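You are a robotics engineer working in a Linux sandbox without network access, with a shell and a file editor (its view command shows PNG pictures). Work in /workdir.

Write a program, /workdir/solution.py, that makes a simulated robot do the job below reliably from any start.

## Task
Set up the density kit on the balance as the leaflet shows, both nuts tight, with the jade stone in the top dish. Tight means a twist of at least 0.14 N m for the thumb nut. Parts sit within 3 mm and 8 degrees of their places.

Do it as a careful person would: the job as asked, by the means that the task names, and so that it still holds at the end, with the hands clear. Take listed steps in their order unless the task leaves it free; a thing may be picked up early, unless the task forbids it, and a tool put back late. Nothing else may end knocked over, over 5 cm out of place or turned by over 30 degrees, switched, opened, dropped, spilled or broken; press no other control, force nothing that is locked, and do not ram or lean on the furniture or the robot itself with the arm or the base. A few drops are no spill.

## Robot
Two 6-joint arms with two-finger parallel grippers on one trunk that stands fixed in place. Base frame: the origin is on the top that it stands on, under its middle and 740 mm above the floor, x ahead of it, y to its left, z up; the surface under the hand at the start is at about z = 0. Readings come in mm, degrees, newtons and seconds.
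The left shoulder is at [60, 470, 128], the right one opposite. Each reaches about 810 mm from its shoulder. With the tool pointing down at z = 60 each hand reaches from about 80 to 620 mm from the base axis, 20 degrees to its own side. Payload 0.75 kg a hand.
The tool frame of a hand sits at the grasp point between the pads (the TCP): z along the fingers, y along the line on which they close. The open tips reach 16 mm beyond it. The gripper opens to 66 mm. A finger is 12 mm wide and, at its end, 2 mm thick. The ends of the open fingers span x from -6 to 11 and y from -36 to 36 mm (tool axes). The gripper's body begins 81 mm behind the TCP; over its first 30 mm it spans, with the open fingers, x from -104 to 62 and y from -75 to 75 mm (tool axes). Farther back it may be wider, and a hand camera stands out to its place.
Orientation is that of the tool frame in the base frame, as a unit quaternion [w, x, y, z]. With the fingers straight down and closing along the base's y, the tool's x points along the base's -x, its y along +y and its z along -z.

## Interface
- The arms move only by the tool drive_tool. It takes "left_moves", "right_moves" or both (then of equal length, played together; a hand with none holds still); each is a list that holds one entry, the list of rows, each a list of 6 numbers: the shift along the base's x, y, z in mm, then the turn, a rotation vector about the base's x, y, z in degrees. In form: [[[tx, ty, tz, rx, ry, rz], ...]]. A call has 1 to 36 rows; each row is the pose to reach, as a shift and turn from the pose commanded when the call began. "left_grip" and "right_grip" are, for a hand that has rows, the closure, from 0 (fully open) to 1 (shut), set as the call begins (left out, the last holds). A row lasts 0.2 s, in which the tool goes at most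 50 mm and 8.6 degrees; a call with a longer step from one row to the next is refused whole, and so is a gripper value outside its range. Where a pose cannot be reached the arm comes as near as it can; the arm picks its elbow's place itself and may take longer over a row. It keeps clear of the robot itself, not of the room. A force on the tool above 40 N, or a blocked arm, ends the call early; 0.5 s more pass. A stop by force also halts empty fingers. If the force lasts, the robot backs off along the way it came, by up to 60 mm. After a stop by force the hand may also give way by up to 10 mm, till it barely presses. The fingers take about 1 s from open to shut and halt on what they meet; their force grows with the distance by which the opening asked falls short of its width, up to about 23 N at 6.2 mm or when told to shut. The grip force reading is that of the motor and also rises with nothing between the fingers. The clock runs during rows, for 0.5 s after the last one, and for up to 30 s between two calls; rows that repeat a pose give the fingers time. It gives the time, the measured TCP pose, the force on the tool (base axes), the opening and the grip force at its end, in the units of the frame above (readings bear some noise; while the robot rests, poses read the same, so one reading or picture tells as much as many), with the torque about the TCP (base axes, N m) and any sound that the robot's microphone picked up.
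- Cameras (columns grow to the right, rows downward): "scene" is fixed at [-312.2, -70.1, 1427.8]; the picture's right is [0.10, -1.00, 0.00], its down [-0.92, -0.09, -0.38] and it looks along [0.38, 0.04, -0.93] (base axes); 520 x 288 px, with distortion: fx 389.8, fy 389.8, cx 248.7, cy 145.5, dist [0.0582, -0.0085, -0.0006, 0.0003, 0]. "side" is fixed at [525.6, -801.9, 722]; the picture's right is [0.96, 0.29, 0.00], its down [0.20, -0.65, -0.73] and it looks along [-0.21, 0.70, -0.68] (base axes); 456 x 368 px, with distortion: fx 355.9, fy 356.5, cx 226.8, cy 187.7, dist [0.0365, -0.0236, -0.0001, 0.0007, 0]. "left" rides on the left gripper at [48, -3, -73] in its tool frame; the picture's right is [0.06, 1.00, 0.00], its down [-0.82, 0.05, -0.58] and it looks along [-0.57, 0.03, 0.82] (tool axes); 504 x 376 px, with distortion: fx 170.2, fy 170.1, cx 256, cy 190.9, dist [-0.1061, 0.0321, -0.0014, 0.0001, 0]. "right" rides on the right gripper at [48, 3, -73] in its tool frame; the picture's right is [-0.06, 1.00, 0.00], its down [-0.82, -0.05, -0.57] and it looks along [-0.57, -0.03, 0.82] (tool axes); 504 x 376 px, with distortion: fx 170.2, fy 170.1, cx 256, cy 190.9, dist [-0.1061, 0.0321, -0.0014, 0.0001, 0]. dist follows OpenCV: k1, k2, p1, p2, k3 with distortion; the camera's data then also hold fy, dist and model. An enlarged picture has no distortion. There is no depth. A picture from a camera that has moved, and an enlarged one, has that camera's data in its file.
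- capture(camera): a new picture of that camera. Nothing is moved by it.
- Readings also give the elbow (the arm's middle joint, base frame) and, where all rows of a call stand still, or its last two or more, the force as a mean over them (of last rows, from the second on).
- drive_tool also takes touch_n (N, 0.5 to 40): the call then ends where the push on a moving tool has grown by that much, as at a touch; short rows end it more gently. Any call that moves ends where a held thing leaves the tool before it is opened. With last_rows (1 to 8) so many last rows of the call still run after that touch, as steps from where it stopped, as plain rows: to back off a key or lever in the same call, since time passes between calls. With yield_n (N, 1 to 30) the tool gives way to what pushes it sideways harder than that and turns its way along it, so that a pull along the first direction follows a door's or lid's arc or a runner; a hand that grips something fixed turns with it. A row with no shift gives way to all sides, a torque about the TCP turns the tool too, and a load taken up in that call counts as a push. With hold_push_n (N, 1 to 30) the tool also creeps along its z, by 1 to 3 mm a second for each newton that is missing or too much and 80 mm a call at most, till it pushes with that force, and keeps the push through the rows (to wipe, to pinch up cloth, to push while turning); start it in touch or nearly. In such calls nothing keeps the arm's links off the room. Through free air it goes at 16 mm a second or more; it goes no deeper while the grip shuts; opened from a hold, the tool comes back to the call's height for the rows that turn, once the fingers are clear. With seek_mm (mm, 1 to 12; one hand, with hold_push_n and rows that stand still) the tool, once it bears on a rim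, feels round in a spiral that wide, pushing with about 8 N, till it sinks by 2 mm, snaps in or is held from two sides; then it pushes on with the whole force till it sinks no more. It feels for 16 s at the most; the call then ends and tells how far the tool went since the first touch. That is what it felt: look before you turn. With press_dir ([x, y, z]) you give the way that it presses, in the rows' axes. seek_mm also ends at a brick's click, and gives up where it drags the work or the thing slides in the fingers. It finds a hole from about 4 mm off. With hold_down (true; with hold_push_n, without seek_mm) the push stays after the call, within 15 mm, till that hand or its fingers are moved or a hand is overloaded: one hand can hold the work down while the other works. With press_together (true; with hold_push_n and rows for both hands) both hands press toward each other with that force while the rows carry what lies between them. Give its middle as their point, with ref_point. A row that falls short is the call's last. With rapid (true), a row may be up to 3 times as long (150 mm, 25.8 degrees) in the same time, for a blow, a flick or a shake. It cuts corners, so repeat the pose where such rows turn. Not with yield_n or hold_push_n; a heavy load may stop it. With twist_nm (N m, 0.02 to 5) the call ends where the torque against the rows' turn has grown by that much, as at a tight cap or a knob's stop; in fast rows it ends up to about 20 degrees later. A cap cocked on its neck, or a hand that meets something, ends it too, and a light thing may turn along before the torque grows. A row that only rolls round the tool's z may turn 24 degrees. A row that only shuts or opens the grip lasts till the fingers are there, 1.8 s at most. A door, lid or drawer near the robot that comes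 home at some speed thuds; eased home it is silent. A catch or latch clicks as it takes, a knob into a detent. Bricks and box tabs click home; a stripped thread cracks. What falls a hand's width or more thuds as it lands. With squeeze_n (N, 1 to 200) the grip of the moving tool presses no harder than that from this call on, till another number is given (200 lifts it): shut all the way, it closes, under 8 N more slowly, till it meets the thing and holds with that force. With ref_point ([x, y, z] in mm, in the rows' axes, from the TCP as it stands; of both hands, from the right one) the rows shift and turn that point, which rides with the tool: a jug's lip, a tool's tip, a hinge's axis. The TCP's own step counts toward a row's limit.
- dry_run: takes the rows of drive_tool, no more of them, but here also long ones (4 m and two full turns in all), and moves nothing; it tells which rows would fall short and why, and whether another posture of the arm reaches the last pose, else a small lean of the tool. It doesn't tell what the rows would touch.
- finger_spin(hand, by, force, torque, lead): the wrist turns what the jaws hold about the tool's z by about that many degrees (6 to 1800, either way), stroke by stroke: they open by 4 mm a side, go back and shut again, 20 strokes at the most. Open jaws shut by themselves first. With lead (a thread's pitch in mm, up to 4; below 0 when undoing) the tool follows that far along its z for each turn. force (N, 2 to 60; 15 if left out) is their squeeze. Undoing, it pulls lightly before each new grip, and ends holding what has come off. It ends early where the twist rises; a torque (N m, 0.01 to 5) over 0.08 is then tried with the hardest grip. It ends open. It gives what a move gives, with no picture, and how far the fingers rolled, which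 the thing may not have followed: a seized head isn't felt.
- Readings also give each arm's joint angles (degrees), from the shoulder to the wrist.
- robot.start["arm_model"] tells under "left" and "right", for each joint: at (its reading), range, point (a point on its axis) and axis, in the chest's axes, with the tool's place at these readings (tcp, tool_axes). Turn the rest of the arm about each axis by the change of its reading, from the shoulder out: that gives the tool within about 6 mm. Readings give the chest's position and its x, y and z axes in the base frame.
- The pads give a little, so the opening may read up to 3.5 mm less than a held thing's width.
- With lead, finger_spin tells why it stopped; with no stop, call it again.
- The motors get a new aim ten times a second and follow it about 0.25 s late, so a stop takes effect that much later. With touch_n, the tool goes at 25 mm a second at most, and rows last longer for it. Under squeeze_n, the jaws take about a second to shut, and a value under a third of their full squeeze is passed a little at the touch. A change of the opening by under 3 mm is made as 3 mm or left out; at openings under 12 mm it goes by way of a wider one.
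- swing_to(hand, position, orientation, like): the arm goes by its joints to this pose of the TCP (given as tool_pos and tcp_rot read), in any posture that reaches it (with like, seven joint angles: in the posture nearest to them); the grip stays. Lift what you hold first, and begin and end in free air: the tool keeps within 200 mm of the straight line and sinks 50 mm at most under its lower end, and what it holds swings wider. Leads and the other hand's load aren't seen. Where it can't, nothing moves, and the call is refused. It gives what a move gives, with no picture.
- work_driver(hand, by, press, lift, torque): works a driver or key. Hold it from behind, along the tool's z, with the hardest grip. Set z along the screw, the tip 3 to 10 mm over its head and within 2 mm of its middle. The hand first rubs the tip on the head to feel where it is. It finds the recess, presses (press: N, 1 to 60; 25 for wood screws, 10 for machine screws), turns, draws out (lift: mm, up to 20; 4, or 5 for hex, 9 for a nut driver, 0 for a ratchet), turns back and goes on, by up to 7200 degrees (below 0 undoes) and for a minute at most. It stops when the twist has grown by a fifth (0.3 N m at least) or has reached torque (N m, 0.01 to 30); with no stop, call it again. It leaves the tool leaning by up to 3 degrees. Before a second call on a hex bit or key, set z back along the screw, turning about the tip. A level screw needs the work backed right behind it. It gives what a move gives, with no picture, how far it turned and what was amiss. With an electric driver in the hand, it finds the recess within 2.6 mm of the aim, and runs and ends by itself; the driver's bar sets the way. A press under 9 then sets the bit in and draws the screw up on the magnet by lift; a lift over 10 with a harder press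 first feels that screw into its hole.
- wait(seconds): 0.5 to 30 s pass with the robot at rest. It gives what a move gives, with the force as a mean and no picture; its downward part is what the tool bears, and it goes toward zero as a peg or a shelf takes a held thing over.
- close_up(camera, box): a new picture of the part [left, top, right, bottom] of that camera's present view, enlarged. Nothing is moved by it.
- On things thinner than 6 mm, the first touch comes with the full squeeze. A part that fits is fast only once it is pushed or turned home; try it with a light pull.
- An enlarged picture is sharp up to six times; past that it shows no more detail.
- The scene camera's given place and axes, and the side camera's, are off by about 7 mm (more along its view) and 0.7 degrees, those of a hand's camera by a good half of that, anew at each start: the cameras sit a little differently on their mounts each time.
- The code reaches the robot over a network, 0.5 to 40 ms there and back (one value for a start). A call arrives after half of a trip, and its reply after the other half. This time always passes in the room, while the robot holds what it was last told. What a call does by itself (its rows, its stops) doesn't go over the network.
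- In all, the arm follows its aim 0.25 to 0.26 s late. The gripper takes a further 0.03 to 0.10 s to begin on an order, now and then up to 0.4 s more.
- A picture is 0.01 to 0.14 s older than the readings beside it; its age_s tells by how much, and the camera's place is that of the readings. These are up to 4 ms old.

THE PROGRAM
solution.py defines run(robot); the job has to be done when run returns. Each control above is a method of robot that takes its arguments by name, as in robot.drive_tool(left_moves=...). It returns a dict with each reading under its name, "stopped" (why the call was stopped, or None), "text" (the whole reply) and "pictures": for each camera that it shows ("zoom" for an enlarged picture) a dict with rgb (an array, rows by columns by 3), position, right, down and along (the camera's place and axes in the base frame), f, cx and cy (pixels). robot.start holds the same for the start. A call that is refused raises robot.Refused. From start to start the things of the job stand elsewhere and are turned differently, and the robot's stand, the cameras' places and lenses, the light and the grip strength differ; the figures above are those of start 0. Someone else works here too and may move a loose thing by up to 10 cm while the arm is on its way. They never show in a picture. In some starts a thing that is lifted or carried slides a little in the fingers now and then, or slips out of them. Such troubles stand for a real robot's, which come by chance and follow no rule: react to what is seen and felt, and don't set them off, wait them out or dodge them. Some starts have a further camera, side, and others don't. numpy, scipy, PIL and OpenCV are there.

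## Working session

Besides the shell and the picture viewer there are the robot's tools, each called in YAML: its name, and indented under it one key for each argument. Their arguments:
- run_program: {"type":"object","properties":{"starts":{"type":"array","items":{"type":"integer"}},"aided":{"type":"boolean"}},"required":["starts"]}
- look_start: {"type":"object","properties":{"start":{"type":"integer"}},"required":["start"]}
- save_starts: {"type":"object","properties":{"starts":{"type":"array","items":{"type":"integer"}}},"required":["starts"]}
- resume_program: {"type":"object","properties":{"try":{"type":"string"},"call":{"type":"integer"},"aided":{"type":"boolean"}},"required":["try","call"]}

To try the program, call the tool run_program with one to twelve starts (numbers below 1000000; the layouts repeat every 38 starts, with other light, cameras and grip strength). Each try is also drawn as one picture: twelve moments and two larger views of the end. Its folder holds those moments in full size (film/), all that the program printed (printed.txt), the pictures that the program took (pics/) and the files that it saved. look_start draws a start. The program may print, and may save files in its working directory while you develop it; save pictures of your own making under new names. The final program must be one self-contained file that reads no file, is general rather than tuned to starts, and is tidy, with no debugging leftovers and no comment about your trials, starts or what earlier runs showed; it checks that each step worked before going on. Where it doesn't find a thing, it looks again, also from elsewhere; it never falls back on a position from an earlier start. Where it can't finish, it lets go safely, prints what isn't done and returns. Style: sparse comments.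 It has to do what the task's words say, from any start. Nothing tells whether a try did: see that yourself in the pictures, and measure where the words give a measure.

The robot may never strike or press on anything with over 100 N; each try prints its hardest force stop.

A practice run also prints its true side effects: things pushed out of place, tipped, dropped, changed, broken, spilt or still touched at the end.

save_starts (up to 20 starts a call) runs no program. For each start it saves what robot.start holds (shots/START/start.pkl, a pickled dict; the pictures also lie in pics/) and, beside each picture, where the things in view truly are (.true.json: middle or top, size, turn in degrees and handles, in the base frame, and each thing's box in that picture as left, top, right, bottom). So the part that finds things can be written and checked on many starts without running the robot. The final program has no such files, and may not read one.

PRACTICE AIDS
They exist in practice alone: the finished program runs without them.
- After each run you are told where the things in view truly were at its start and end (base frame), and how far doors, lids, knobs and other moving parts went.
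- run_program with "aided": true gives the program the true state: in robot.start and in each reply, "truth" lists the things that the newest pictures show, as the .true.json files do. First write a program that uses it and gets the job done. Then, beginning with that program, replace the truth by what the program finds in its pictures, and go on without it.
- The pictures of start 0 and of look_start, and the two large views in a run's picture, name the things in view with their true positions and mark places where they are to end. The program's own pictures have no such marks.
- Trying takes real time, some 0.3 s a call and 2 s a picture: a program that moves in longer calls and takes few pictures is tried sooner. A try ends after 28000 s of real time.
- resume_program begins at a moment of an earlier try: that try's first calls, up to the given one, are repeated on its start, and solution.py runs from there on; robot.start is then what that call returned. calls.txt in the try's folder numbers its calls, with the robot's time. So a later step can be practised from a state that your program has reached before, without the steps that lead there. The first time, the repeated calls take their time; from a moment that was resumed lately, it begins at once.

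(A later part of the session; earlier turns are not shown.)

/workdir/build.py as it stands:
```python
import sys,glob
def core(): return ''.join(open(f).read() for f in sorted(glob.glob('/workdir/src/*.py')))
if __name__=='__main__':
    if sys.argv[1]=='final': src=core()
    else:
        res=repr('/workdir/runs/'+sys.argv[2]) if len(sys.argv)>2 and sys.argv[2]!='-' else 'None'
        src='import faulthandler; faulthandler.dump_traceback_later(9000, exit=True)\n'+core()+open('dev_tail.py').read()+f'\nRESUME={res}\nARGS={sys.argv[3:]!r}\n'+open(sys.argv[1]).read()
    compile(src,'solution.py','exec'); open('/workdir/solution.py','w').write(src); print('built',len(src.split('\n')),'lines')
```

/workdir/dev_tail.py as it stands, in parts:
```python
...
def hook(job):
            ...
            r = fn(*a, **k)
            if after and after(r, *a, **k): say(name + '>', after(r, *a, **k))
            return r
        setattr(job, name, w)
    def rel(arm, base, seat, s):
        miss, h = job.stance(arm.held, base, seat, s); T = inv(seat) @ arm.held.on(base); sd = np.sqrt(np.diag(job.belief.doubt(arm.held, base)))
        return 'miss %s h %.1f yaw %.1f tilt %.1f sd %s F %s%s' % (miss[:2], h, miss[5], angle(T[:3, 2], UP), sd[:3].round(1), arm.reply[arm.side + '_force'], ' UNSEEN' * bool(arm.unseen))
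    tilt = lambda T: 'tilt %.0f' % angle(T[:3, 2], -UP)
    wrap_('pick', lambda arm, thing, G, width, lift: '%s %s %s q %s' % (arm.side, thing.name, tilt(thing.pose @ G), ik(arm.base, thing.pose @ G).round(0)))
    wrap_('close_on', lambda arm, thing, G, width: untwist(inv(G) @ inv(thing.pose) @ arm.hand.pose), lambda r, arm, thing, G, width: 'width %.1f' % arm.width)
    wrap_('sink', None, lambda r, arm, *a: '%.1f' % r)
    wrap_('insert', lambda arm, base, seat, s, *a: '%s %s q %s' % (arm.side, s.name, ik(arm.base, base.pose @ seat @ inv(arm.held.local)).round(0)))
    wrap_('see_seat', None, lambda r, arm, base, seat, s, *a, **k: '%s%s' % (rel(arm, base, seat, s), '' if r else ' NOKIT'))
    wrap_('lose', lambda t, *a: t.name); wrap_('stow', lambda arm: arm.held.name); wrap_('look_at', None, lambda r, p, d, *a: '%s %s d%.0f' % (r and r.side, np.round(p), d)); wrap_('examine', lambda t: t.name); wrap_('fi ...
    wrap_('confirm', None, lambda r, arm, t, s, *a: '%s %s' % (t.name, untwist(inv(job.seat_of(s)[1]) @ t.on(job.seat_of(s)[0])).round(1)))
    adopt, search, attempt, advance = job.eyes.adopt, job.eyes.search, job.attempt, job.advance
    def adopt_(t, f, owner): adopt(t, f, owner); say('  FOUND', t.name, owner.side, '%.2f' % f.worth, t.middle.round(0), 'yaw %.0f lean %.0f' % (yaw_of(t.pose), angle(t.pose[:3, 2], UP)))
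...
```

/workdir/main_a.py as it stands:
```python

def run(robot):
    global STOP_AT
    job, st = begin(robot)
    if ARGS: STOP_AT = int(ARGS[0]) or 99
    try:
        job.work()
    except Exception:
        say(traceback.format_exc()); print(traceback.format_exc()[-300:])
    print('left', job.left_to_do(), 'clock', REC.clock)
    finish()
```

```bash
cd /workdir && cat src/g_eyes.py
```

```text
# ---------------------------------------------------------------- seeing
GOOD_FIT = 0.4
FLAT = spread(0, 0, 0.3, 0.15, 0.15, 0)
TABLE, FAR_SIDE = ((-20, -540), (620, 540)), ((380, -260), (720, 260))
TIERS = (('balance',), ('leaflet', 'holder'), ('frame', 'bridge', 'bar', 'beaker'),
         ('hanger', 'thermometer', 'post', 'collar', 'dish', 'jade', 'weight', 'nut'))
PLACES = np.mgrid[30:571:30, -510:511:30, 5:6].reshape(3, -1).T


def colour_doubt(name, light, red, blue):
    """How much the colour, given as logarithms against what is round the thing, speaks against its name."""
    if name in ('bar', 'collar'):
        return 0.25 * (light > -0.2)
    if name in ('jade', 'bridge'):
        return 0.45 * (red > -0.25)
    if name in ('nut', 'post', 'frame', 'hanger'):
        return 0.2 * (max(abs(red), abs(blue)) > 0.22 or light < -0.4)
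    if name in ('weight', 'dish'):
        return 0.2 * (red < -0.25 or blue > -0.35 and light < 0.1)
    return 0


def corners(T, xs, ys, zs):
    return apply(T, [(x, y, z) for x in xs for y in ys for z in zs])


def bounds(thing, margin=0.0):
    low, high = thing.shape.skin()[1:]
    return corners(thing.pose, *zip(low - margin, high + margin))


class Eyes:
    def __init__(self, robot, belief, arms, things):
        self.robot, self.belief, self.arms, self.things = robot, belief, arms, things
        self.hands = [arm.hand for arm in arms]
        self.wide = Picture(robot.start['pictures']['scene'])
        self.camera, self.side = Node(belief, None, self.wide.given, spread(7, 7, 14, 0.7, 0.7, 0.7)), 'scene'
        self.duds, self.unseen = [], np.ones(len(PLACES))

    def picture(self, owner, points=None):
        """A picture from the camera of an arm or of the scene, enlarged round the points if they are given."""
        wide, box = owner.wide, None
        if points is not None:
            size = np.array([wide.w, wide.h], float)
            u = np.clip(wide.project(apply(inv(owner.camera.pose), points)), 0, size)
            share = max(((u.max(0) - u.min(0) + 8) / size).max(), 1 / 6)
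            corner = np.clip((u.max(0) + u.min(0) - share * size) / 2, 0, (1 - share) * size)
            box = np.r_[corner, corner + share * size].tolist() if share < 0.8 else None
        reply = self.robot.close_up(camera=owner.side, box=box) if box else self.robot.capture(camera=owner.side)
        if owner in self.arms:
            owner.take(reply)
        return Picture(reply['pictures']['zoom' if box else owner.side])

    def mosaic(self, owner, area):
        """Enlarged pictures of an area of the table, joined into one with about a pixel to the millimetre."""
        size = np.array([owner.wide.w, owner.wide.h], float)
        P = apply(inv(owner.camera.pose), corners(np.eye(4), *zip(*area), (0, 60)))
        u = np.clip(owner.wide.project(P), 0.06 * size * (owner in self.arms), size - 0.06 * size * (owner in self.arms))
        tile = size / np.clip(np.linalg.norm(P, axis=1).mean() / owner.wide.f[0], 2, 6)
        low = np.minimum(u.min(0), size - tile)
        high = np.maximum(u.max(0) - tile, low)
        xs, ys = (np.linspace(a, b, int(np.ceil((b - a) / (0.88 * t))) + 1) for a, b, t in zip(low, high, tile))
        boxes = [np.r_[x, y, (x, y) + tile].tolist() for x in xs for y in ys]
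        return Picture(stitch([self.robot.close_up(camera=owner.side, box=box)['pictures']['zoom'] for box in boxes]))

    def screens(self, owner, skip=()):
        """What may stand in the camera's way. A held thing may seem to dip into what it bears on."""
        give = 2.5 * any(t.parent in self.hands for t in skip)
        out = [(t.shape, raised(t.pose, -give)) for t in self.things if t.found and t not in skip]
        for arm in self.arms:
            out += arm.parts[arm is owner:]
        return out

    def measure(self, node, group, pic, owner, screens, wider=0):
        cov = 2 * self.belief.doubt(node, owner.camera) + spread(0.3, 0.3, 0.3, 0.2, 0.2, 0.2) + wider
        found = fit([(pic, owner.camera.pose, screens)], group, node.pose, cov)
        if found:
            found.pull = (found.H + np.linalg.inv(cov)) @ untwist(inv(node.pose) @ found.T)
        return found

    def accept(self, node, found, owner):
        """Take in a fit, trusting it no further than the shapes are right."""
        to_eye = inv(node.pose) @ owner.camera.pose[:, 3]
        model = spread(0.05, 0.05, 0.05, 0.06, 0.06, 0.06)
        model[:3, :3] += 0.003 ** 2 * np.outer(to_eye[:3], to_eye[:3])
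        cap = np.linalg.inv(np.eye(6) + found.H @ model)
        self.belief.learn(self.belief.between(node, owner.camera), cap @ found.H, cap @ found.pull)

    def catch_up(self, thing, pic, owner, wider):
        """Follow the thing, with all that rides on it, if it fits clearly better elsewhere within the range wider."""
        members = [thing] + [t for t in self.things if t.found and t.rides_on(thing)]
        group, screens = [(t.shape, t.on(thing)) for t in members], self.screens(owner, members)
        near, far = (self.measure(thing, group, pic, owner, screens, w) for w in (0, wider))
        if far and far.count > 25 and far.score > max(GOOD_FIT, near.score + 0.04 if near and near.odd < 25 else 0):
            thing.loosen(wider)
            far.H = far.H / 2
            far.pull = far.pull / 2
            self.accept(thing, far, owner)

    def match(self, thing, pic, owner, wider=None):
        """Fit the thing in the picture: True, False, or None where too little of it shows."""
        if wider is not None:
            self.catch_up(thing, pic, owner, wider)
        found = self.measure(thing, [(thing.shape, np.eye(4))], pic, owner, self.screens(owner, [thing]))
        if found is None or found.count < 14:
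            return None
        if found.score < GOOD_FIT or found.odd > 25:
            return False
        self.accept(thing, found, owner)
        C = inv(owner.camera.pose)
        still = [(t.shape, C @ t.pose) for t in self.things if t.found and t is not thing and t.parent not in self.hands]
        pic.claim(outline(pic, thing.shape, C @ found.T, still))
        return True

    def calibrate(self, arm):
        """Find the camera's place on the hand from the fingers in its picture."""
        found = self.measure(arm.hand, [(fingertips_shape(arm.width), np.eye(4))], self.picture(arm), arm, [])
        if found and found.score > 0.5:
            self.accept(arm.hand, found, arm)
            return True
        return False

    def hidden(self, points, eye, more=()):
        """Which of the points the large things keep from the eye."""
        out = np.zeros(len(points), bool)
        large = [(t.shape, t.pose) for t in self.things if t.found and t.middle[2] > 15]
        for shape, T in large + [(s, np.eye(4)) for s in ROOM[2:]] + list(more):
            out |= shape.hides(apply(inv(T), points), apply(inv(T), eye), -8)
        return out

    def sees(self, arm, T, points):
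        """Which of the points the hand's camera has in plain view from the tool's pose T."""
        C = T @ arm.camera.local
        P = apply(inv(C), points)
        near = (P[:, 2] > 40) & (np.linalg.norm(P, axis=1) < 520) & arm.wide.inside(arm.wide.project(P), 45)
        return near & ~self.hidden(points, C[:3, 3], gripper(T, 66)[1:])

    def expect(self, near):
        """Begin a search anew, with the odds on the places near the point if one is given."""
        self.unseen = 1.0 - self.hidden(PLACES, np.array([300, 0, 9000]))
        if near is not None:
            self.unseen *= 1 + 60 * np.exp(-((PLACES - near)[:, :2] ** 2).sum(1) / 80 ** 2)

    def likeliest(self):
        """The part of the table that is most worth a look, and the odds of the places round it."""
        apart = np.linalg.norm(PLACES[:, None] - PLACES, axis=2)
        k = (np.exp(-(apart / 110) ** 2) @ self.unseen).argmax()
        odds = self.unseen * (apart[k] < 190)
        self.unseen[apart[k] < 100] *= 0.6
        return PLACES[k], odds

    def search(self, owner, area, close=None):
        """Look over an area of the table for all that is not found yet, the large things first.

        A picture close, if given, is an enlarged one of a small area."""
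        pic, B = close or self.mosaic(owner, area), inv(owner.camera.pose)
        for tier in TIERS:
            lost = {t.name: t for t in sorted(self.things, key=lambda t: t.fell) if t.name in tier and not t.located}
            screens = self.screens(owner) + [(ROOM[3], np.eye(4))]
            screens += [(FOREARM, chain(arm.base, arm.q)[2]) for arm in self.arms if arm is not owner]
            filled = pic.cover([(s, B @ T) for s, T in screens])
            free = 1 - cv2.dilate(filled, np.ones((5, 5), np.uint8))
            finds = [f for thing in lost.values() for f in self.spot(thing, pic, owner, area, screens, free)]
            for f in sorted(finds, key=lambda f: -f.worth):
                thing = next((t for t in self.things if t.name == f.name and not t.located), None)
                others = [(t.shape, t.pose) for t in self.things if t.found] + [(s, np.eye(4)) for s in ROOM[2:]]
                if thing and f.worth > 0.47:
                    flat = raised(f.flat, 1)
                    if all(gap(thing.shape, flat, s, T, 1) > -3 and norm((T - flat)[:3, 3]) > 15 for s, T in others):
                        self.adopt(thing, f, owner)
        within = ((PLACES[:, :2] > area[0]) & (PLACES[:, :2] < area[1])).all(1)
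        if owner in self.arms:
            self.unseen[within & self.sees(owner, owner.hand.pose, PLACES)] *= 0.04
        else:
            self.unseen[within & ~self.hidden(PLACES, owner.camera.pose[:3, 3], screens[-8:])] *= 0.2

    def spot(self, thing, pic, owner, area, screens, free):
        """Fits of that kind of thing on the table, each with its worth."""
        K, C = thing.kind, owner.camera.pose
        doubt = np.sqrt(np.diag(self.belief.doubt(owner.camera)))
        depth, lean = np.clip(2 * doubt[:3].max(), 4, 12), np.clip(doubt[3:].max(), 0.8, 4)
        for rest in K.rests + K.falls * thing.fell:
            period = K.period if abs(rest[2, 2]) > 0.99 else 360
            within, yaws = (FAR_SIDE, (-120, -60)) if thing.name == 'leaflet' else (area, (0, period))
            poses, step, turn_step = scan(pic, C, K.shape, rest, yaws, within, free, 5 if period else 8)
            cov = spread(step / 2 + 3, step / 2 + 3, depth, lean, lean, turn_step / 1.5 if period else 0.01)
            for T in poses:
                f = fit([(pic, C, screens)], [(K.shape, np.eye(4))], T, about(T, pose(T[:3, 3]), cov), 2)
                if f and f.count > 11:
                    upright = f.T @ inv(rest)
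                    f.name, f.period, f.flat = thing.name, period, shift(*upright[:2, 3]) @ rz(yaw_of(upright)) @ rest
                    f.worth = self.worth(f, pic, C, free)
                    yield f

    def worth(self, f, pic, C, free):
        """A fit's score, less where it is much hidden, has the wrong colour or has led astray before."""
        shape, T = KINDS[f.name].shape, inv(C) @ f.T
        shown = f.count / max(len(outline(pic, shape, T).w), 1)
        worth = f.score - 0.004 * f.odd - max(0, 0.6 - shown) - 0.1 * (not pic.inside(pic.project(T[:3, 3])))
        worth -= 0.12 * sum(name == f.name and norm(p - f.flat[:3, 3]) < 15 for name, p in self.duds)
        body, k = pic.cover([(shape, T)]), int(6 * pic.f[0] / norm(T[:3, 3]))
        near, far = (cv2.dilate(body, np.ones((n * k + 1,) * 2, np.uint8)) for n in (2, 4))
        masks = [m * free > 0 for m in (cv2.erode(body, np.ones((3, 3), np.uint8)), far - near)]
        if min(m.sum() for m in masks) < 4:
            return worth - 0.15
        r, g, b = np.subtract(*[np.median(np.log(pic.rgb[m] + 8.0), axis=0) for m in masks])
        return worth - colour_doubt(f.name, (r + g + b) / 3, r - g, b - g)

    def adopt(self, thing, f, owner):
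        cov = spread(60, 60, 0, 0, 0, 20 if f.period else 0.1) + FLAT * (100 if thing.fell else 30 if thing.name == 'post' else 1)
        thing.put(None, f.flat, about(f.flat, pose(f.flat[:3, 3]), cov))
        thing.located, f.pull = True, f.H @ untwist(inv(f.flat) @ f.T)
        self.accept(thing, f, owner)
```

```bash
cd /workdir && sed -i "s/wrap_('pick', lambda arm, thing, G, width, lift:/wrap_('pick', lambda arm, thing, G, width, lift, *a:/" dev_tail.py && python3 build.py main_a.py - 0 && cat src/f_plan.py
```

```text
built 2654 lines


# ---------------------------------------------------------------- choosing postures, grips and ways
FOREARM = Shape()
FOREARM.rod(38, -30, 320)
NEVER = 1e3


def opening(width):
    return min(66.0, width + 18)


def strain(arm, q):
    """How awkward the posture is."""
    if q is None or q[2] < 28 or not 14 < q[4] < 121 or abs(q[3]) > 115 or abs(q[5]) > 165 or q[2] > 168:
        return NEVER
    swing = max(300 * np.sin(np.radians(q[1] + a)) * np.sin(np.radians(q[0])) + extra for a, extra in ((0, -10), (11.2, 0)))
    if arm.side == 'left' and swing > 65 or abs(q[0]) > 125:
        return NEVER
    return (max(0, 62 - q[2]) / 22) ** 2 + (max(0, 35 - q[4], q[4] - 105) / 14) ** 2 + (q[3] / 80) ** 2 + (q[5] / 170) ** 4


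class Planner:
    def __init__(self, arms, things):
        self.arms, self.things = arms, things

    def other(self, arm):
        return self.arms[arm is self.arms[0]]

    def obstacles(self, arm, skip=(), partner=False):
        out = [(s, np.eye(4)) for s in ROOM]
        out += [(t.shape, t.pose) for t in self.things if t.found and t not in skip and t is not arm.held]
        if partner:
            other = self.other(arm)
            out += other.parts + [(FOREARM, chain(other.base, other.q)[2])]
        return out

    @staticmethod
    def room(parts, obstacles, limit):
        for a, A in parts:
            for b, B in obstacles:
                limit = gap(a, A, b, B, limit)
                if limit <= 0:
                    return limit
        return limit

    def crowding(self, arm, T, width, rise, obstacles):
        """How tight it is for the gripper at the pose T and on the way straight up from it."""
        body, fingers = 20.0, 6.0
        for height in np.linspace(0, rise, int(rise / 30) + 2):
            parts = gripper(raised(T, height), width)
            body = self.room(parts[:1], obstacles, body)
            fingers = self.room([(s, raised(S, 5 * (height == 0))) for s, S in parts[1:]], obstacles, fingers)
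            if body < 5 or fingers < 2:
                return NEVER
        if self.room([(FOREARM, chain(arm.base, arm.joints(T))[2])], obstacles, 20) < 20:
            return NEVER
        return ((20 - body) / 9) ** 2 + ((6 - fingers) / 2.5) ** 2

    @staticmethod
    def effort(arm, T, rise):
        low = strain(arm, ik(arm.base, T))
        if low == NEVER:
            return NEVER
        failed = sum(max(0, 6 - norm(d[3:]) / 5) for d in (diff(T, S) for S in arm.misses) if norm(d[:3]) < 30)
        return 0.6 * low + 0.4 * strain(arm, ik(arm.base, raised(T, rise))) + failed

    def best_pose(self, arm, poses, G, width, rise, obstacles, limit=50.0):
        """Of the poses of a thing, the cost and index of the best one for the grip G."""
        best = limit, None
        for cost, k in sorted((self.effort(arm, X @ G, rise), k) for k, X in enumerate(poses)):
            if cost >= best[0]:
                break
            cost += self.crowding(arm, poses[k] @ G, width, rise, obstacles)
            if cost < best[0] and not arm.meets_itself(poses[k] @ G):
                best = cost, k
        return best

    def holds(self, thing, poses, grips, rise, spare):
        """For each arm and grip that will do at one of the poses: the cost and the index of that pose."""
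        out = {}
        for arm in self.arms:
            obstacles = self.obstacles(arm, [thing])
            for i, (G, width, _) in enumerate(grips):
                cost, k = self.best_pose(arm, poses, G, min(66, width + spare), rise, obstacles, 15.0)
                if k is not None:
                    out[arm, i] = cost, k
        return out

    def strokes(self, thing, poses, grips, rise, spare):
        """As holds, for poses in a ring round a thread: the start of the longest clockwise stroke."""
        out = {}
        for arm in self.arms:
            obstacles = self.obstacles(arm, [thing])
            for i, (G, width, _) in enumerate(grips):
                joints = [ik(arm.base, X @ G) for X in poses]
                good = [self.effort(arm, X @ G, 14) < 3 and self.crowding(arm, X @ G, width + spare, 14, obstacles) < 4
                        for X in poses]
                for k, X in enumerate(poses):
                    n = 0
                    while n < 22 and good[k - n] and good[k - n - 1] and norm(joints[k - n] - joints[k - n - 1]) < 45:
                        n += 1
                    cost = 24 / max(n, 1) + self.effort(arm, X @ G, rise) / 2 if n > 1 else NEVER
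                    if cost < out.get((arm, i), (20,))[0]:
                        out[arm, i] = cost, k
        return out

    def arc(self, arm, thing, X, G, width):
        """How far the tool, at G on the thing's pose X, can turn clockwise about the thing's axis."""
        obstacles, q = self.obstacles(arm, [thing]), ik(arm.base, X @ G)
        for a in range(5, 330, 5):
            T = X @ rz(-a) @ G
            q = ik(arm.base, T, q)
            if strain(arm, q) > 3.5 or self.crowding(arm, T, width, 0, obstacles) > 5:
                break
        return a - 5

    def spots(self, thing, arms, count=10):
        """Free places on the table, those first that the arms reach with ease."""
        P = apply(lying(thing.shape, pose(R=thing.pose[:3, :3])), thing.shape.skin()[0])
        pad = Shape()
        pad.rod(np.hypot(P[:, 0], P[:, 1]).max() + 25, 1, 60)
        obstacles = self.obstacles(arms[0], [thing])[1:]
        grid = [(x, y) for x in range(90, 541, 30) for y in range(-420, 421, 30)]
        out = []
        for x, y in sorted(grid, key=lambda p: sum((norm(p - arm.base[:2]) - 380) ** 2 for arm in arms)):
            if all(np.hypot(x - a, y - b) > 50 for a, b in out) and self.room([(pad, shift(x, y))], obstacles, 5) > 4:
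                out.append((x, y))
                if len(out) == count:
                    break
        return out

    def stand(self, arm, thing, G, width, rests, drop=0):
        """A pose, as near to one of the rests as the grip G allows, in which to let the thing go on the table."""
        obstacles, spots = self.obstacles(arm, [thing]), self.spots(thing, [arm])
        for rest in rests:
            steeper = unit(np.cross(UP, (rest @ G)[:3, 2]))
            for lean in (0, 7, 13, 19):
                X = lying(thing.shape, turn(lean * steeper) @ rest)
                poses = [shift(x, y, drop) @ rz(a) @ X for x, y in spots for a in range(0, 360, 30)]
                if self.room(gripper(X @ G, width)[:1], obstacles[:1], 6) + drop > 5.5:
                    k = self.best_pose(arm, poses, G, opening(width), 45, obstacles, 15.0)[1]
                    if k is not None:
                        return poses[k]
        return None

    def stopover(self, thing, grips, first, second):
        """Where to put the thing down so that a hold of first brings it and one of second takes it on.

        Both map (arm, grip index) to a cost."""
        best, rest = (NEVER, None, None), lying(thing.shape, pose(R=thing.pose[:3, :3]))
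        yaws = [rz(a) @ rest for a in range(0, 360, 30 if len(thing.turns()) < 3 else 360)]
        for a, b in ((a, b) for a in self.arms for b in self.arms):
            ends = [sorted((c, i) for (arm, i), c in end.items() if arm is mine)[:4] for end, mine in ((first, a), (second, b))]
            if not all(ends) or ends[0][0][0] + ends[1][0][0] >= best[0]:
                continue
            obstacles = self.obstacles(a, [thing])
            for x, y in self.spots(thing, (a, b)):
                for Y in yaws:
                    poses = [shift(x, y) @ Y @ S for S in thing.turns()]
                    total, legs = 0, []
                    for end, arm, later in ((ends[0], a, ends[1][0][0]), (ends[1], b, 0)):
                        leg = best[0] - total - later, None, None
                        for cost, i in end:
                            if cost < leg[0]:
                                G, width, _ = grips[i]
                                more, k = self.best_pose(arm, poses, G, opening(width), 45, obstacles, min(leg[0] - cost, 15))
                                leg = leg if k is None else (cost + more, i, k)
                        if leg[1] is None:
                            break
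                        total += leg[0]
                        legs.append(leg)
                    else:
                        best = total + 0.1, (a, legs[0][1]), poses[legs[0][2]]
        return best

    def takes(self, thing):
        """Grips from above on a thing that does not stand upright."""
        X, grips = thing.pose, []
        floor = apply(X, thing.shape.skin()[0])[:, 2].min() + 0.8
        for point, axis, width, cost in thing.kind.handles:
            p = apply(X, point)
            for across in (X[:3, axis], -X[:3, axis]):
                for tilt in (-35, -20, 0, 15, 30, 42) if abs(across[2]) < 0.4 else ():
                    T = grasp(p, max(floor, p[2] - 6), np.degrees(np.arctan2(-across[0], across[1])), tilt)
                    G = inv(X) @ pose(p) @ turn(np.degrees(np.cross(T[:3, 1], across))) @ pose(-p) @ T
                    coming = [part for back in (0, 15, 30) for part in gripper(G @ shift(z=-back), width + 10)]
                    if self.room(coming, [(thing.shape, np.eye(4))], 2) > 1:
                        grips.append((G, width, cost + abs(tilt) / 25))
        return grips

    def clash(self, *grips):
        """How awkward two grips on one thing are together, as either hand comes or leaves with its fingers open."""
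        least = 10
        for backs in ((0, 0), (0, 1), (1, 0), (0, 12), (12, 0), (0, 28), (28, 0)):
            hands = [gripper(G @ shift(z=-back), w + (14 if back else -1.5)) for (G, w), back in zip(grips, backs)]
            least = self.room(*hands, least)
            if least < 2.5:
                return NEVER
        return ((10 - least) / 4) ** 2 + ((angle(*[G[:3, 2] for G, _ in grips]) - 95) / 40) ** 2

    def meeting(self, giver, G1, G2, thing):
        """The cost and pose of the thing in the air at which the giver, holding it by G1, offers it for the grip G2."""
        taker, across = self.other(giver), unit(G2[:3, 2] - G1[:3, 2]) * giver.sign
        down = unit(G1[:3, 2] + G2[:3, 2])
        level = inv(pose((G1[:3, 3] + G2[:3, 3]) / 2, np.c_[np.cross(across, -down), across, -down]))
        poses = [shift(x, y, z) @ rz(yaw) @ ry(pitch) @ rx(roll) @ level for x in (220, 320, 400) for y in (-80, 80)
                 for z in (150, 260, 360) for yaw in (-25, 0, 25) for pitch in (-50, -25, 0) for roll in (-15, 15)]
        obstacles = self.obstacles(giver, [thing])
        costs = [strain(giver, ik(giver.base, X @ G1)) + strain(taker, ik(taker.base, X @ G2)) + X[2, 3] / 300 for X in poses]
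        for k in np.argsort(costs)[:60]:
            X = poses[k]
            parts = gripper(X @ G1, 66) + gripper(X @ G2, 66) + [(thing.shape, X)]
            if costs[k] < 20 and self.room(parts, obstacles, 40) >= 40:
                return costs[k], X
        return NEVER, None

    def rightings(self, thing, takes, onward):
        """For each arm and take, the best way on: to stand the thing up, or to pass it to the other arm's grip of onward."""
        spins, grips, out = thing.kind.turns[::1 if thing.kind.period else 6], thing.kind.grips, {}
        for giver in self.arms:
            last = sorted((c, i) for (arm, i), c in onward.items() if arm is not giver)[:9]
            for j, (G, width, first) in enumerate(takes):
                if len(thing.kind.rests) == 1 and G[2, 2] < -0.5:
                    if self.stand(giver, thing, G, width, thing.kind.rests) is not None:
                        out[giver, j] = first + 2, None, None, None
                pairs = [(cost + self.clash((G, width), (S @ grips[i][0], grips[i][1])), i, k)
                         for cost, i in last for k, S in enumerate(spins) if first < 3]
                for cost, i, k in sorted(pairs)[:3]:
                    more, X = self.meeting(giver, G, spins[k] @ grips[i][0], thing) if cost < NEVER else (NEVER, None)
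                    if first + cost + more / 2 < out.get((giver, j), (50,))[0]:
                        out[giver, j] = first + cost + more / 2, i, spins[k], X
        return out

    def view(self, arm, point, distance, taken=(), floor=0, merit=None):
        """The cost and pose from which the hand's camera sees the point, unlike the poses taken."""
        obstacles, options = self.obstacles(arm), []
        for azimuth in range(0, 360, 20):
            for tilt in (-10, 5, 20, 35, 50):
                R = rz(azimuth) @ ry(180 - tilt)
                T = pose(point) @ R @ ry(-12) @ shift(z=-distance) @ ry(12) @ shift(-48, 0, 73)
                alike = sum(max(0, 1 - norm(diff(T, S)[3:]) / 90) for S in taken)
                cost = strain(arm, ik(arm.base, T))
                if cost < NEVER and T[2, 3] > floor:
                    options.append((cost + 6 * alike + (tilt / 70) ** 2 - (merit(T) if merit else 0), T))
        for cost, T in sorted(options, key=lambda o: o[0]):
            if self.room(gripper(T, 66), obstacles, 35) >= 35:
                return cost, T
        return NEVER, None

    def way(self, arm, T):
        """Joint angles along a clear way to the pose T, and the pace at which to go."""
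        start, goal = arm.q, ik(arm.base, T)
        if goal is None:
            raise Trouble('the %s arm does not reach that far' % arm.side)
        obstacles = self.obstacles(arm, partner=True)
        ends = [(fk(arm.base, q)[:3, 3], self.free(arm, q, obstacles, 30)) for q in (start, goal)]

        def clear(q):
            if q is None or strain(arm, q) == NEVER and min(norm(q - start), norm(q - goal)) > 25:
                return False
            p = fk(arm.base, q)[:3, 3]
            need = min([30 - slack] + [room - 3 + 0.15 * max(norm(p - at) - 9 * slack, 0) for at, room in ends])
            return self.free(arm, q, obstacles, max(need, 0.1)) >= need

        def passable(*corners):
            path = self.sample(arm, corners)
            return all(clear(q) for q in path[1::3] + path[2::3] + path[::3])

        z = [p[2] for p, _ in ends]
        overs = [self.above(arm, start, top - z[0]) + self.above(arm, goal, top - z[1])
                 for top in max(z) + np.array([0, 40, 90, 150])]
        for slack in (0, 7, 13):
            for vias in [[]] + overs:
                if passable(start, *vias, goal):
                    return self.sample(arm, [start, *vias, goal]), 1 - slack / 25
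        for slack in (7, 13):
            corners = self.explore(start, goal, passable, 70 * slack)
            if corners:
                return self.sample(arm, corners), 0.7 - slack / 50
        raise Trouble('the %s arm finds no clear way' % arm.side)

    @staticmethod
    def explore(start, goal, passable, rounds):
        """Grow trees of postures from both ends until they meet, then cut the corners that can be cut."""
        chance, trees = np.random.default_rng(rounds), ([[start]], [[goal]])
        low, high = np.minimum(start, goal) - (25, 35, 20, 40, 30, 40), np.maximum(start, goal) + (25, 15, 30, 40, 30, 40)
        for k in range(rounds):
            target = chance.uniform(low, high) if k % 4 < 2 else trees[k % 2][-1][-1] + chance.normal(0, 10, 6)
            for tree, steps in ((trees[k % 2], 1), (trees[1 - k % 2], 20)):
                branch = min(tree, key=lambda b: norm(b[-1] - target))
                for _ in range(steps):
                    q = branch[-1] + (target - branch[-1]) * min(1, 14 / max(norm(target - branch[-1]), 1e-6))
                    if norm(target - branch[-1]) < 1e-3 or not passable(branch[-1], q):
                        break
                    branch = branch + [q]
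                    tree.append(branch)
                if steps == 1:
                    first, target = branch, branch[-1]
            if norm(branch[-1] - target) < 1e-3:
                corners = (first + branch[-2::-1])[::1 - 2 * (k % 2)]
                for _ in range(40):
                    i, j = sorted(chance.integers(0, len(corners), 2))
                    if j > i + 1 and passable(corners[i], corners[j]):
                        del corners[i + 1:j]
                return corners
        return None

    @staticmethod
    def levelled(arm, q):
        """The posture near q in which the held thing leans by 6 degrees at most."""
        X = fk(arm.base, q) @ arm.held.local
        righting = unit(np.cross(X[:3, 2], UP)) * max(angle(X[:3, 2], UP) - 6, 0)
        level = ik(arm.base, moved(X, np.r_[0, 0, 0, righting]) @ inv(arm.held.local), q)
        return level if level is not None and norm(level - q) < 70 else None

    def free(self, arm, q, obstacles, limit):
        F = chain(arm.base, q)
        parts = gripper(F[6], arm.width) + [(FOREARM, F[2])]
        if arm.held:
            parts.append((arm.held.shape, F[6] @ arm.held.local))
        return self.room(parts, obstacles, limit)

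    def sample(self, arm, corners):
        path = []
        for a, b in zip(corners, corners[1:]):
            n = int(max(norm(diff(fk(arm.base, a), fk(arm.base, b))[:3]) / 18, np.abs(b - a).max() / 4)) + 1
            path += list(np.linspace(a, b, n + 1)[1:])
        return [self.levelled(arm, q) for q in path] if arm.held and arm.held.name == 'beaker' and arm.held.pose[2, 2] > 0.9 else path

    @staticmethod
    def above(arm, q, height):
        """A list of one posture that much higher, or of none."""
        T = fk(arm.base, q)
        inward = unit(np.r_[arm.base[:2] - T[:2, 3], 0])
        for pull in (0, 20, 45, 75, 110, 150, -40, -90):
            up = ik(arm.base, pose(pull * inward) @ raised(T, height))
            if strain(arm, up) < NEVER:
                return [up]
        return []
```

run_program:
  starts: [5,12,16,3]

```text
start 5: the program ran to its end; ended at 1512 s after 931 calls; force stops 0; side effects: none; picture: runs/016_start5/film.png
truly, at the start (base frame, mm): density balance middle [284.0, -59.0, 32.0], turned 17.0 degrees; dust collar middle [119.0, -329.0, 5.0], turned 25.0 degrees; weighing frame middle [474.0, 112.0, 76.0], turned -102.0 degrees; counterweight middle [455.0, -81.0, 6.0], turned -131.0 degrees; counterweight middle [328.0, -487.0, 6.0], turned -120.0 degrees; beaker bridge middle [292.0, 124.0, 28.0], turned -104.0 degrees; small beaker middle [196.0, 252.0, 35.0], turned -156.0 degrees; thermometer post middle [485.0, -380.0, 5.0], turned 91.0 degrees; thermometer middle [382.0, -281.0, 102.0], turned -82.0 degrees; cross bar middle [368.0, 373.0, 5.0], turned -126.0 degrees; basket hanger middle [391.0, -338.0, 86.0], turned -82.0 degrees; weighing dish middle [311.0, -266.0, 9.0], turned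 92.0 degrees; jade stone middle [160.0, 96.0, 7.0], turned -47.0 degrees; thumb nut middle [117.0, -215.0, 7.0], turned 172.0 degrees; thumb nut middle [210.0, -289.0, 7.0], turned 49.0 degrees; parts holder middle [389.0, -285.0, 64.0], turned -82.0 degrees
truly, at the end (base frame, mm): density balance middle [284.0, -59.0, 32.0], turned 17.0 degrees; dust collar middle [278.0, -40.0, 47.0], turned 28.0 degrees; weighing frame middle [278.0, -40.0, 129.0], turned -163.0 degrees; counterweight middle [203.0, -63.0, 71.0], turned 155.0 degrees; counterweight middle [354.0, -16.0, 71.0], turned -88.0 degrees; beaker bridge middle [278.0, -39.0, 64.0], turned -163.0 degrees; small beaker middle [277.0, -40.0, 110.0], turned -123.0 degrees; thermometer post middle [287.0, -68.0, 114.0], turned 16.0 degrees; thermometer middle [285.0, -56.0, 127.0], turned -28.0 degrees; cross bar middle [278.0, -40.0, 187.0], turned 18.0 degrees; basket hanger middle [277.0, -40.0, 149.0], turned -16.0 degrees; weighing dish middle [278.0, -40.0, 210.0], turned -139.0 degrees; jade stone middle [280.0, -42.0, 220.0], turned -45.0 degrees; thumb nut middle [230.0, -54.0, 198.0], turned -82.0 degrees; thumb nut middle [326.0, -25.0, 198.0], turned 83.0 degrees; parts holder middle [389.0, -286.0, 64.0], turned -81.0 degrees
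Trouble: the frame is not seen in the hand
Trouble: the left arm was stopped: stopped in row 8 (left hand): the held thing left the tool; the commanded pose is now the measured one
left [] clock 1512.3

start 12: the program ran to its end; ended at 1574 s after 956 calls; force stops 0; side effects: none; picture: runs/016_start12/film.png
truly, at the start (base frame, mm): density balance middle [327.0, -23.0, 32.0], turned -89.0 degrees; dust collar middle [89.0, 22.0, 5.0], turned 94.0 degrees; weighing frame middle [410.0, 195.0, 76.0], turned -90.0 degrees; counterweight middle [482.0, -92.0, 6.0], turned -120.0 degrees; counterweight middle [247.0, -202.0, 6.0], turned -130.0 degrees; beaker bridge middle [48.0, 172.0, 28.0], turned 152.0 degrees; small beaker middle [333.0, 185.0, 35.0], turned -113.0 degrees; thermometer post middle [478.0, -153.0, 5.0], turned -98.0 degrees; thermometer middle [424.0, -292.0, 102.0], turned -66.0 degrees; cross bar middle [202.0, 273.0, 5.0], turned 162.0 degrees; basket hanger middle [448.0, -344.0, 86.0], turned -66.0 degrees; weighing dish middle [224.0, -360.0, 9.0], turned -85.0 degrees; jade stone middle [481.0, 206.0, 7.0], turned -47.0 degrees; thumb nut middle [191.0, -126.0, 7.0], turned 41.0 degrees; thumb nut middle [325.0, -367.0, 7.0], turned -124.0 degrees; leaflet middle [621.0, -52.0, 133.0], turned -90.0 degrees
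truly, at the end (base frame, mm): density balance middle [327.0, -23.0, 32.0], turned -89.0 degrees; dust collar middle [347.0, -22.0, 47.0], turned 155.0 degrees; weighing frame middle [347.0, -22.0, 129.0], turned -90.0 degrees; counterweight middle [347.0, -101.0, 71.0], turned 14.0 degrees; counterweight middle [347.0, 57.0, 71.0], turned -162.0 degrees; beaker bridge middle [347.0, -23.0, 64.0], turned 91.0 degrees; small beaker middle [347.0, -23.0, 110.0], turned -128.0 degrees; thermometer post middle [318.0, -23.0, 114.0], turned -89.0 degrees; thermometer middle [330.0, -23.0, 127.0], turned -59.0 degrees; cross bar middle [347.0, -22.0, 187.0], turned -89.0 degrees; basket hanger middle [347.0, -22.0, 149.0], turned -29.0 degrees; weighing dish middle [347.0, -22.0, 210.0], turned -82.0 degrees; jade stone middle [345.0, -19.0, 220.0], turned -62.0 degrees; thumb nut middle [347.0, 28.0, 198.0], turned 97.0 degrees; thumb nut middle [347.0, -72.0, 198.0], turned 94.0 degrees; parts holder middle [431.0, -294.0, 64.0], turned -66.0 degrees
Trouble: the beaker does not go in
left [] clock 1573.9

start 16: the program ran to its end; ended at 1375 s after 921 calls; force stops 0; side effects: none; picture: runs/016_start16/film.png
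truly, at the start (base frame, mm): density balance middle [186.0, -160.0, 32.0], turned 178.0 degrees; dust collar middle [388.0, -96.0, 5.0], turned 133.0 degrees; weighing frame middle [398.0, 98.0, 76.0], turned -84.0 degrees; counterweight middle [12.0, -225.0, 6.0], turned 33.0 degrees; counterweight middle [361.0, -159.0, 6.0], turned -164.0 degrees; beaker bridge middle [169.0, 8.0, 28.0], turned -102.0 degrees; small beaker middle [311.0, 50.0, 35.0], turned -124.0 degrees; thermometer post middle [521.0, -361.0, 17.0], turned 55.0 degrees; thermometer middle [380.0, -312.0, 102.0], turned -84.0 degrees; cross bar middle [182.0, 334.0, 5.0], turned -165.0 degrees; basket hanger middle [386.0, -369.0, 86.0], turned -84.0 degrees; weighing dish middle [346.0, -442.0, 9.0], turned -119.0 degrees; jade stone middle [146.0, 116.0, 7.0], turned -53.0 degrees; thumb nut middle [463.0, -417.0, 7.0], turned -11.0 degrees; thumb nut middle [237.0, -454.0, 7.0], turned 153.0 degrees; parts holder middle [387.0, -316.0, 64.0], turned -84.0 degrees
truly, at the end (base frame, mm): density balance middle [186.0, -160.0, 32.0], turned 178.0 degrees; dust collar middle [184.0, -180.0, 47.0], turned 147.0 degrees; weighing frame middle [185.0, -180.0, 129.0], turned 178.0 degrees; counterweight middle [106.0, -178.0, 71.0], turned -15.0 degrees; counterweight middle [264.0, -182.0, 71.0], turned 119.0 degrees; beaker bridge middle [185.0, -181.0, 64.0], turned 178.0 degrees; small beaker middle [185.0, -180.0, 110.0], turned -50.0 degrees; thermometer post middle [186.0, -151.0, 114.0], turned 178.0 degrees; thermometer middle [186.0, -163.0, 127.0], turned -16.0 degrees; cross bar middle [185.0, -180.0, 187.0], turned 179.0 degrees; basket hanger middle [184.0, -180.0, 149.0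], turned -31.0 degrees; weighing dish middle [184.0, -180.0, 210.0], turned -45.0 degrees; jade stone middle [187.0, -181.0, 220.0], turned -54.0 degrees; thumb nut middle [235.0, -182.0, 198.0], turned -121.0 degrees; thumb nut middle [135.0, -179.0, 198.0], turned -21.0 degrees; parts holder middle [387.0, -316.0, 64.0], turned -84.0 degrees
Trouble: the bar is not where it was
left [] clock 1374.8

start 3: the program ran to its end; ended at 1562 s after 1800 calls; force stops 0; side effects: sg stone is still touched; picture: runs/016_start3/film.png
truly, at the start (base frame, mm): density balance middle [344.0, -85.0, 32.0], turned -2.0 degrees; dust collar middle [236.0, -316.0, 5.0], turned 26.0 degrees; weighing frame middle [334.0, 157.0, 76.0], turned -88.0 degrees; counterweight middle [229.0, 70.0, 6.0], turned 33.0 degrees; counterweight middle [504.0, -313.0, 6.0], turned 107.0 degrees; beaker bridge middle [180.0, 247.0, 28.0], turned 87.0 degrees; small beaker middle [403.0, 188.0, 35.0], turned -163.0 degrees; thermometer post middle [138.0, 30.0, 5.0], turned 35.0 degrees; thermometer middle [406.0, -309.0, 102.0], turned -86.0 degrees; cross bar middle [261.0, 396.0, 5.0], turned -171.0 degrees; basket hanger middle [410.0, -366.0, 86.0], turned -86.0 degrees; weighing dish middle [336.0, -424.0, 9.0], turned -60.0 degrees; jade stone middle [249.0, 120.0, 7.0], turned 162.0 degrees; thumb nut middle [212.0, -187.0, 7.0], turned -179.0 degrees; thumb nut middle [111.0, -194.0, 7.0], turned -126.0 degrees; leaflet middle [619.0, -50.0, 133.0], turned -90.0 degrees
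truly, at the end (base frame, mm): density balance middle [344.0, -85.0, 32.0], turned -2.0 degrees; dust collar middle [345.0, -65.0, 47.0], turned 53.0 degrees; weighing frame middle [340.0, -66.0, 129.0], turned 178.0 degrees; counterweight middle [467.0, -55.0, 6.0], turned 96.0 degrees; counterweight middle [265.0, -62.0, 67.0], turned -28.0 degrees; beaker bridge middle [344.0, -65.0, 64.0], turned 178.0 degrees; small beaker middle [344.0, -66.0, 110.0], turned -135.0 degrees; thermometer post middle [344.0, -95.0, 114.0], turned -2.0 degrees; thermometer middle [344.0, -83.0, 127.0], turned -46.0 degrees; cross bar middle [337.0, -67.0, 187.0], turned -2.0 degrees; basket hanger middle [339.0, -66.0, 150.0], turned -22.0 degrees; weighing dish middle [336.0, -67.0, 211.0], turned -131.0 degrees; jade stone middle [514.0, -13.0, 52.0], turned -137.0 degrees; thumb nut middle [386.0, -69.0, 202.0], turned -35.0 degrees; thumb nut middle [286.0, -65.0, 196.0], turned -28.0 degrees; leaflet middle [621.0, -51.0, 133.0], turned -90.0 degrees
Trouble: the jade is not in its place
Trouble: no grip brings the jade to its place
%s %s q %s' % (arm.side, s.name, ik(arm.base, base.pose @ seat @ inv(arm.held.local)).round(0)))
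                                                                                     ^^^^^^^^^^^^^^^^^^^^^^^^^^^^^^^^^^^^^^^^^^^^^^^^^^^^^^^^^^
AttributeError: 'NoneType' object has no attribute 'round'

left [13] clock 1562.2
```

```bash
cd /workdir && cat lg.sh && grep -nE "STEP|TROUBLE|STOPPED|SOUND|confirm>|lose|stow|examine|FOUND" runs/016_start3/log.txt | cut -c1-170 | tail -70
```

```text
#!/bin/bash
# lg.sh run from to
grep -v "    fit" /workdir/runs/$1/log.txt | grep -E "^ *[0-9]+ +[0-9]+ " | awk -v a=$2 -v b=$3 '$1>=a && $1<=b' | grep -v CHECKPOINT | cut -c1-${4:-140}
103: 105   198 === STEP (2, 'weight') clock 158.7
110: 115   220 close_on [-0.26  0.39  0.58  0.14  0.07 -0.23]
111: 116   221 close_on> width 22.9
173: 149   353 confirm> weight [ -2.6   0.1  -2.   -0.6   0.5 180. ]
175: 149   353 === STEP (3, 'weight') clock 245.1
182: 187   376 close_on [ 0.3   0.07 -0.68 -0.13  0.16 -0.11]
183: 188   378 close_on> width 22.6
221: 208   475 confirm> weight [  0.6   0.1  -0.2  -0.    0.4 -30. ]
223: 208   475 === STEP (4, 'bridge') clock 295.5
230: 226   501 close_on [ 0.98 -0.31 -0.06 -0.12  0.16  0.15]
231: 227   502 close_on> width 39.2
258: 245   574 confirm> bridge [  -0.2    0.1   -0.8    0.3   -0.2 -180. ]
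260: 245   574 === STEP (5, 'beaker') clock 349.1
267: 270   594 close_on [-0.69  0.   -0.4  -0.05 -0.05  0.02]
268: 271   596 close_on> width 50.7
279:1012   909 close_on [ 0.11 -0.44  0.03  0.23  0.4   0.02]
280:1013   912 close_on> width 50.7
291:1033   954 close_on [-0.09  0.35 -0.35  0.01 -0.12  0.1 ]
292:1034   957 close_on> width 50.0
334:1052  1038 confirm> beaker [   0.2   -0.1   -0.1    0.     0.3 -135. ]
336:1052  1038 === STEP (6, 'post') clock 490.2
343:1137  1087 close_on [-0.17 -0.52 -1.28  0.1  -0.06 -0.02]
344:1138  1090 close_on> width 7.0
353:1153  1133 close_on [ 0.75 -0.48 -0.51  0.27  0.06 -0.11]
354:1154  1135 close_on> width 7.0
431:1181  1270 confirm> post [-0.   0.  -0.1 -0.5 -0.1 -0. ]
433:1181  1270 === STEP (7, 'thermometer') clock 591.7
443:1189  1288 close_on [-0.55 -0.32  0.81 -0.1   0.08  0.1 ]
444:1190  1290 close_on> width 8.5
632:1244  1611 confirm> thermometer [ 0.4  0.4  0.4 -0.7  0.2 60. ]
634:1244  1611 === STEP (8, 'bar') clock 698.4
641:1355  1652 close_on [ 0.46  0.18 -0.07 -0.13  0.3   0.23]
642:1356  1654 close_on> width 31.1
653:1411  1708 close_on [ 0.23 -1.18  0.01  0.26 -0.13  0.18]
654:1412  1710 close_on> width 31.1
705:1430  1793 confirm> bar [  -0.5    0.4    0.1    1.2   -0.2 -179.9]
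707:1430  1793 === STEP (9, 'nut') clock 787.2
714:1451  1814 close_on [-0.28 -0.17 -0.04  0.01  0.07  0.05]
715:1452  1816 close_on> width 20.4
838:1557  2599 confirm> nut [-0.2  0.   0.2 -0.1 -0.2 15. ]
840:1557  2599 === STEP (10, 'nut') clock 1052.5
847:1566  2628 close_on [ 0.09  0.09 -0.05 -0.07  0.11 -0.06]
848:1567  2631 close_on> width 20.7
996:1669  3399 confirm> nut [-0.1 -0.   0.2 -0.1 -0.2 15. ]
998:1669  3399 === STEP (11, 'hanger') clock 1329.8
1008:1677  3414 close_on [-0.3   1.35  0.18 -0.11  0.14 -0.45]
1009:1678  3415 close_on> width 28.1
1089:1705  3503 confirm> hanger [ 0.9  0.8  0.2  0.4 -0.5 75. ]
1091:1705  3503 === STEP (12, 'dish') clock 1391.2
1098:1714  3524 close_on [-0.06  0.36  0.48 -0.02 -0.02 -0.12]
1099:1715  3525 close_on> width 32.9
1172:1732  3597 confirm> dish [  0.1  -0.4  -0.    0.1   0.1 -15. ]
1174:1732  3597 === STEP (13, 'jade') clock 1446.1
1181:1740  3609 close_on [ 0.04 -0.56 -0.67  0.33 -0.12  0.41]
1182:1741  3610 close_on> width 19.2
1225:1752  3650 SOUND ['heard: thud']
1272:1762  3681 lose jade
1273:1762  3681 TROUBLE Trouble('the jade is not in its place') confirm<mount<advance
1275:1762  3681 === STEP (13, 'jade') clock 1507.8
1279:1766  3690 lose jade
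1281:1773  3701   FOUND jade left 0.75 [502. -13.  11.] yaw -172 lean 90
1283:1773  3701 examine jade
1285:1774  3709 lose jade
1286:1774  3709 TROUBLE Trouble('no grip brings the jade to its place') fetch<mount<advance
1288:1776  3711 === STEP (13, 'jade') clock 1534.6
1290:1784  3721   FOUND jade left 0.53 [507. -21.   6.] yaw 0 lean 0
1292:1784  3721 examine jade
1302:1796  3745 close_on [-0.89 -0.31 -0.61 -0.02 -0.03  0.14]
1303:1797  3746 close_on> width 19.6
1307:1800  3751 TROUBLE AttributeError("'NoneType' object has no attribute 'round'") <lambda><mount<advance
```

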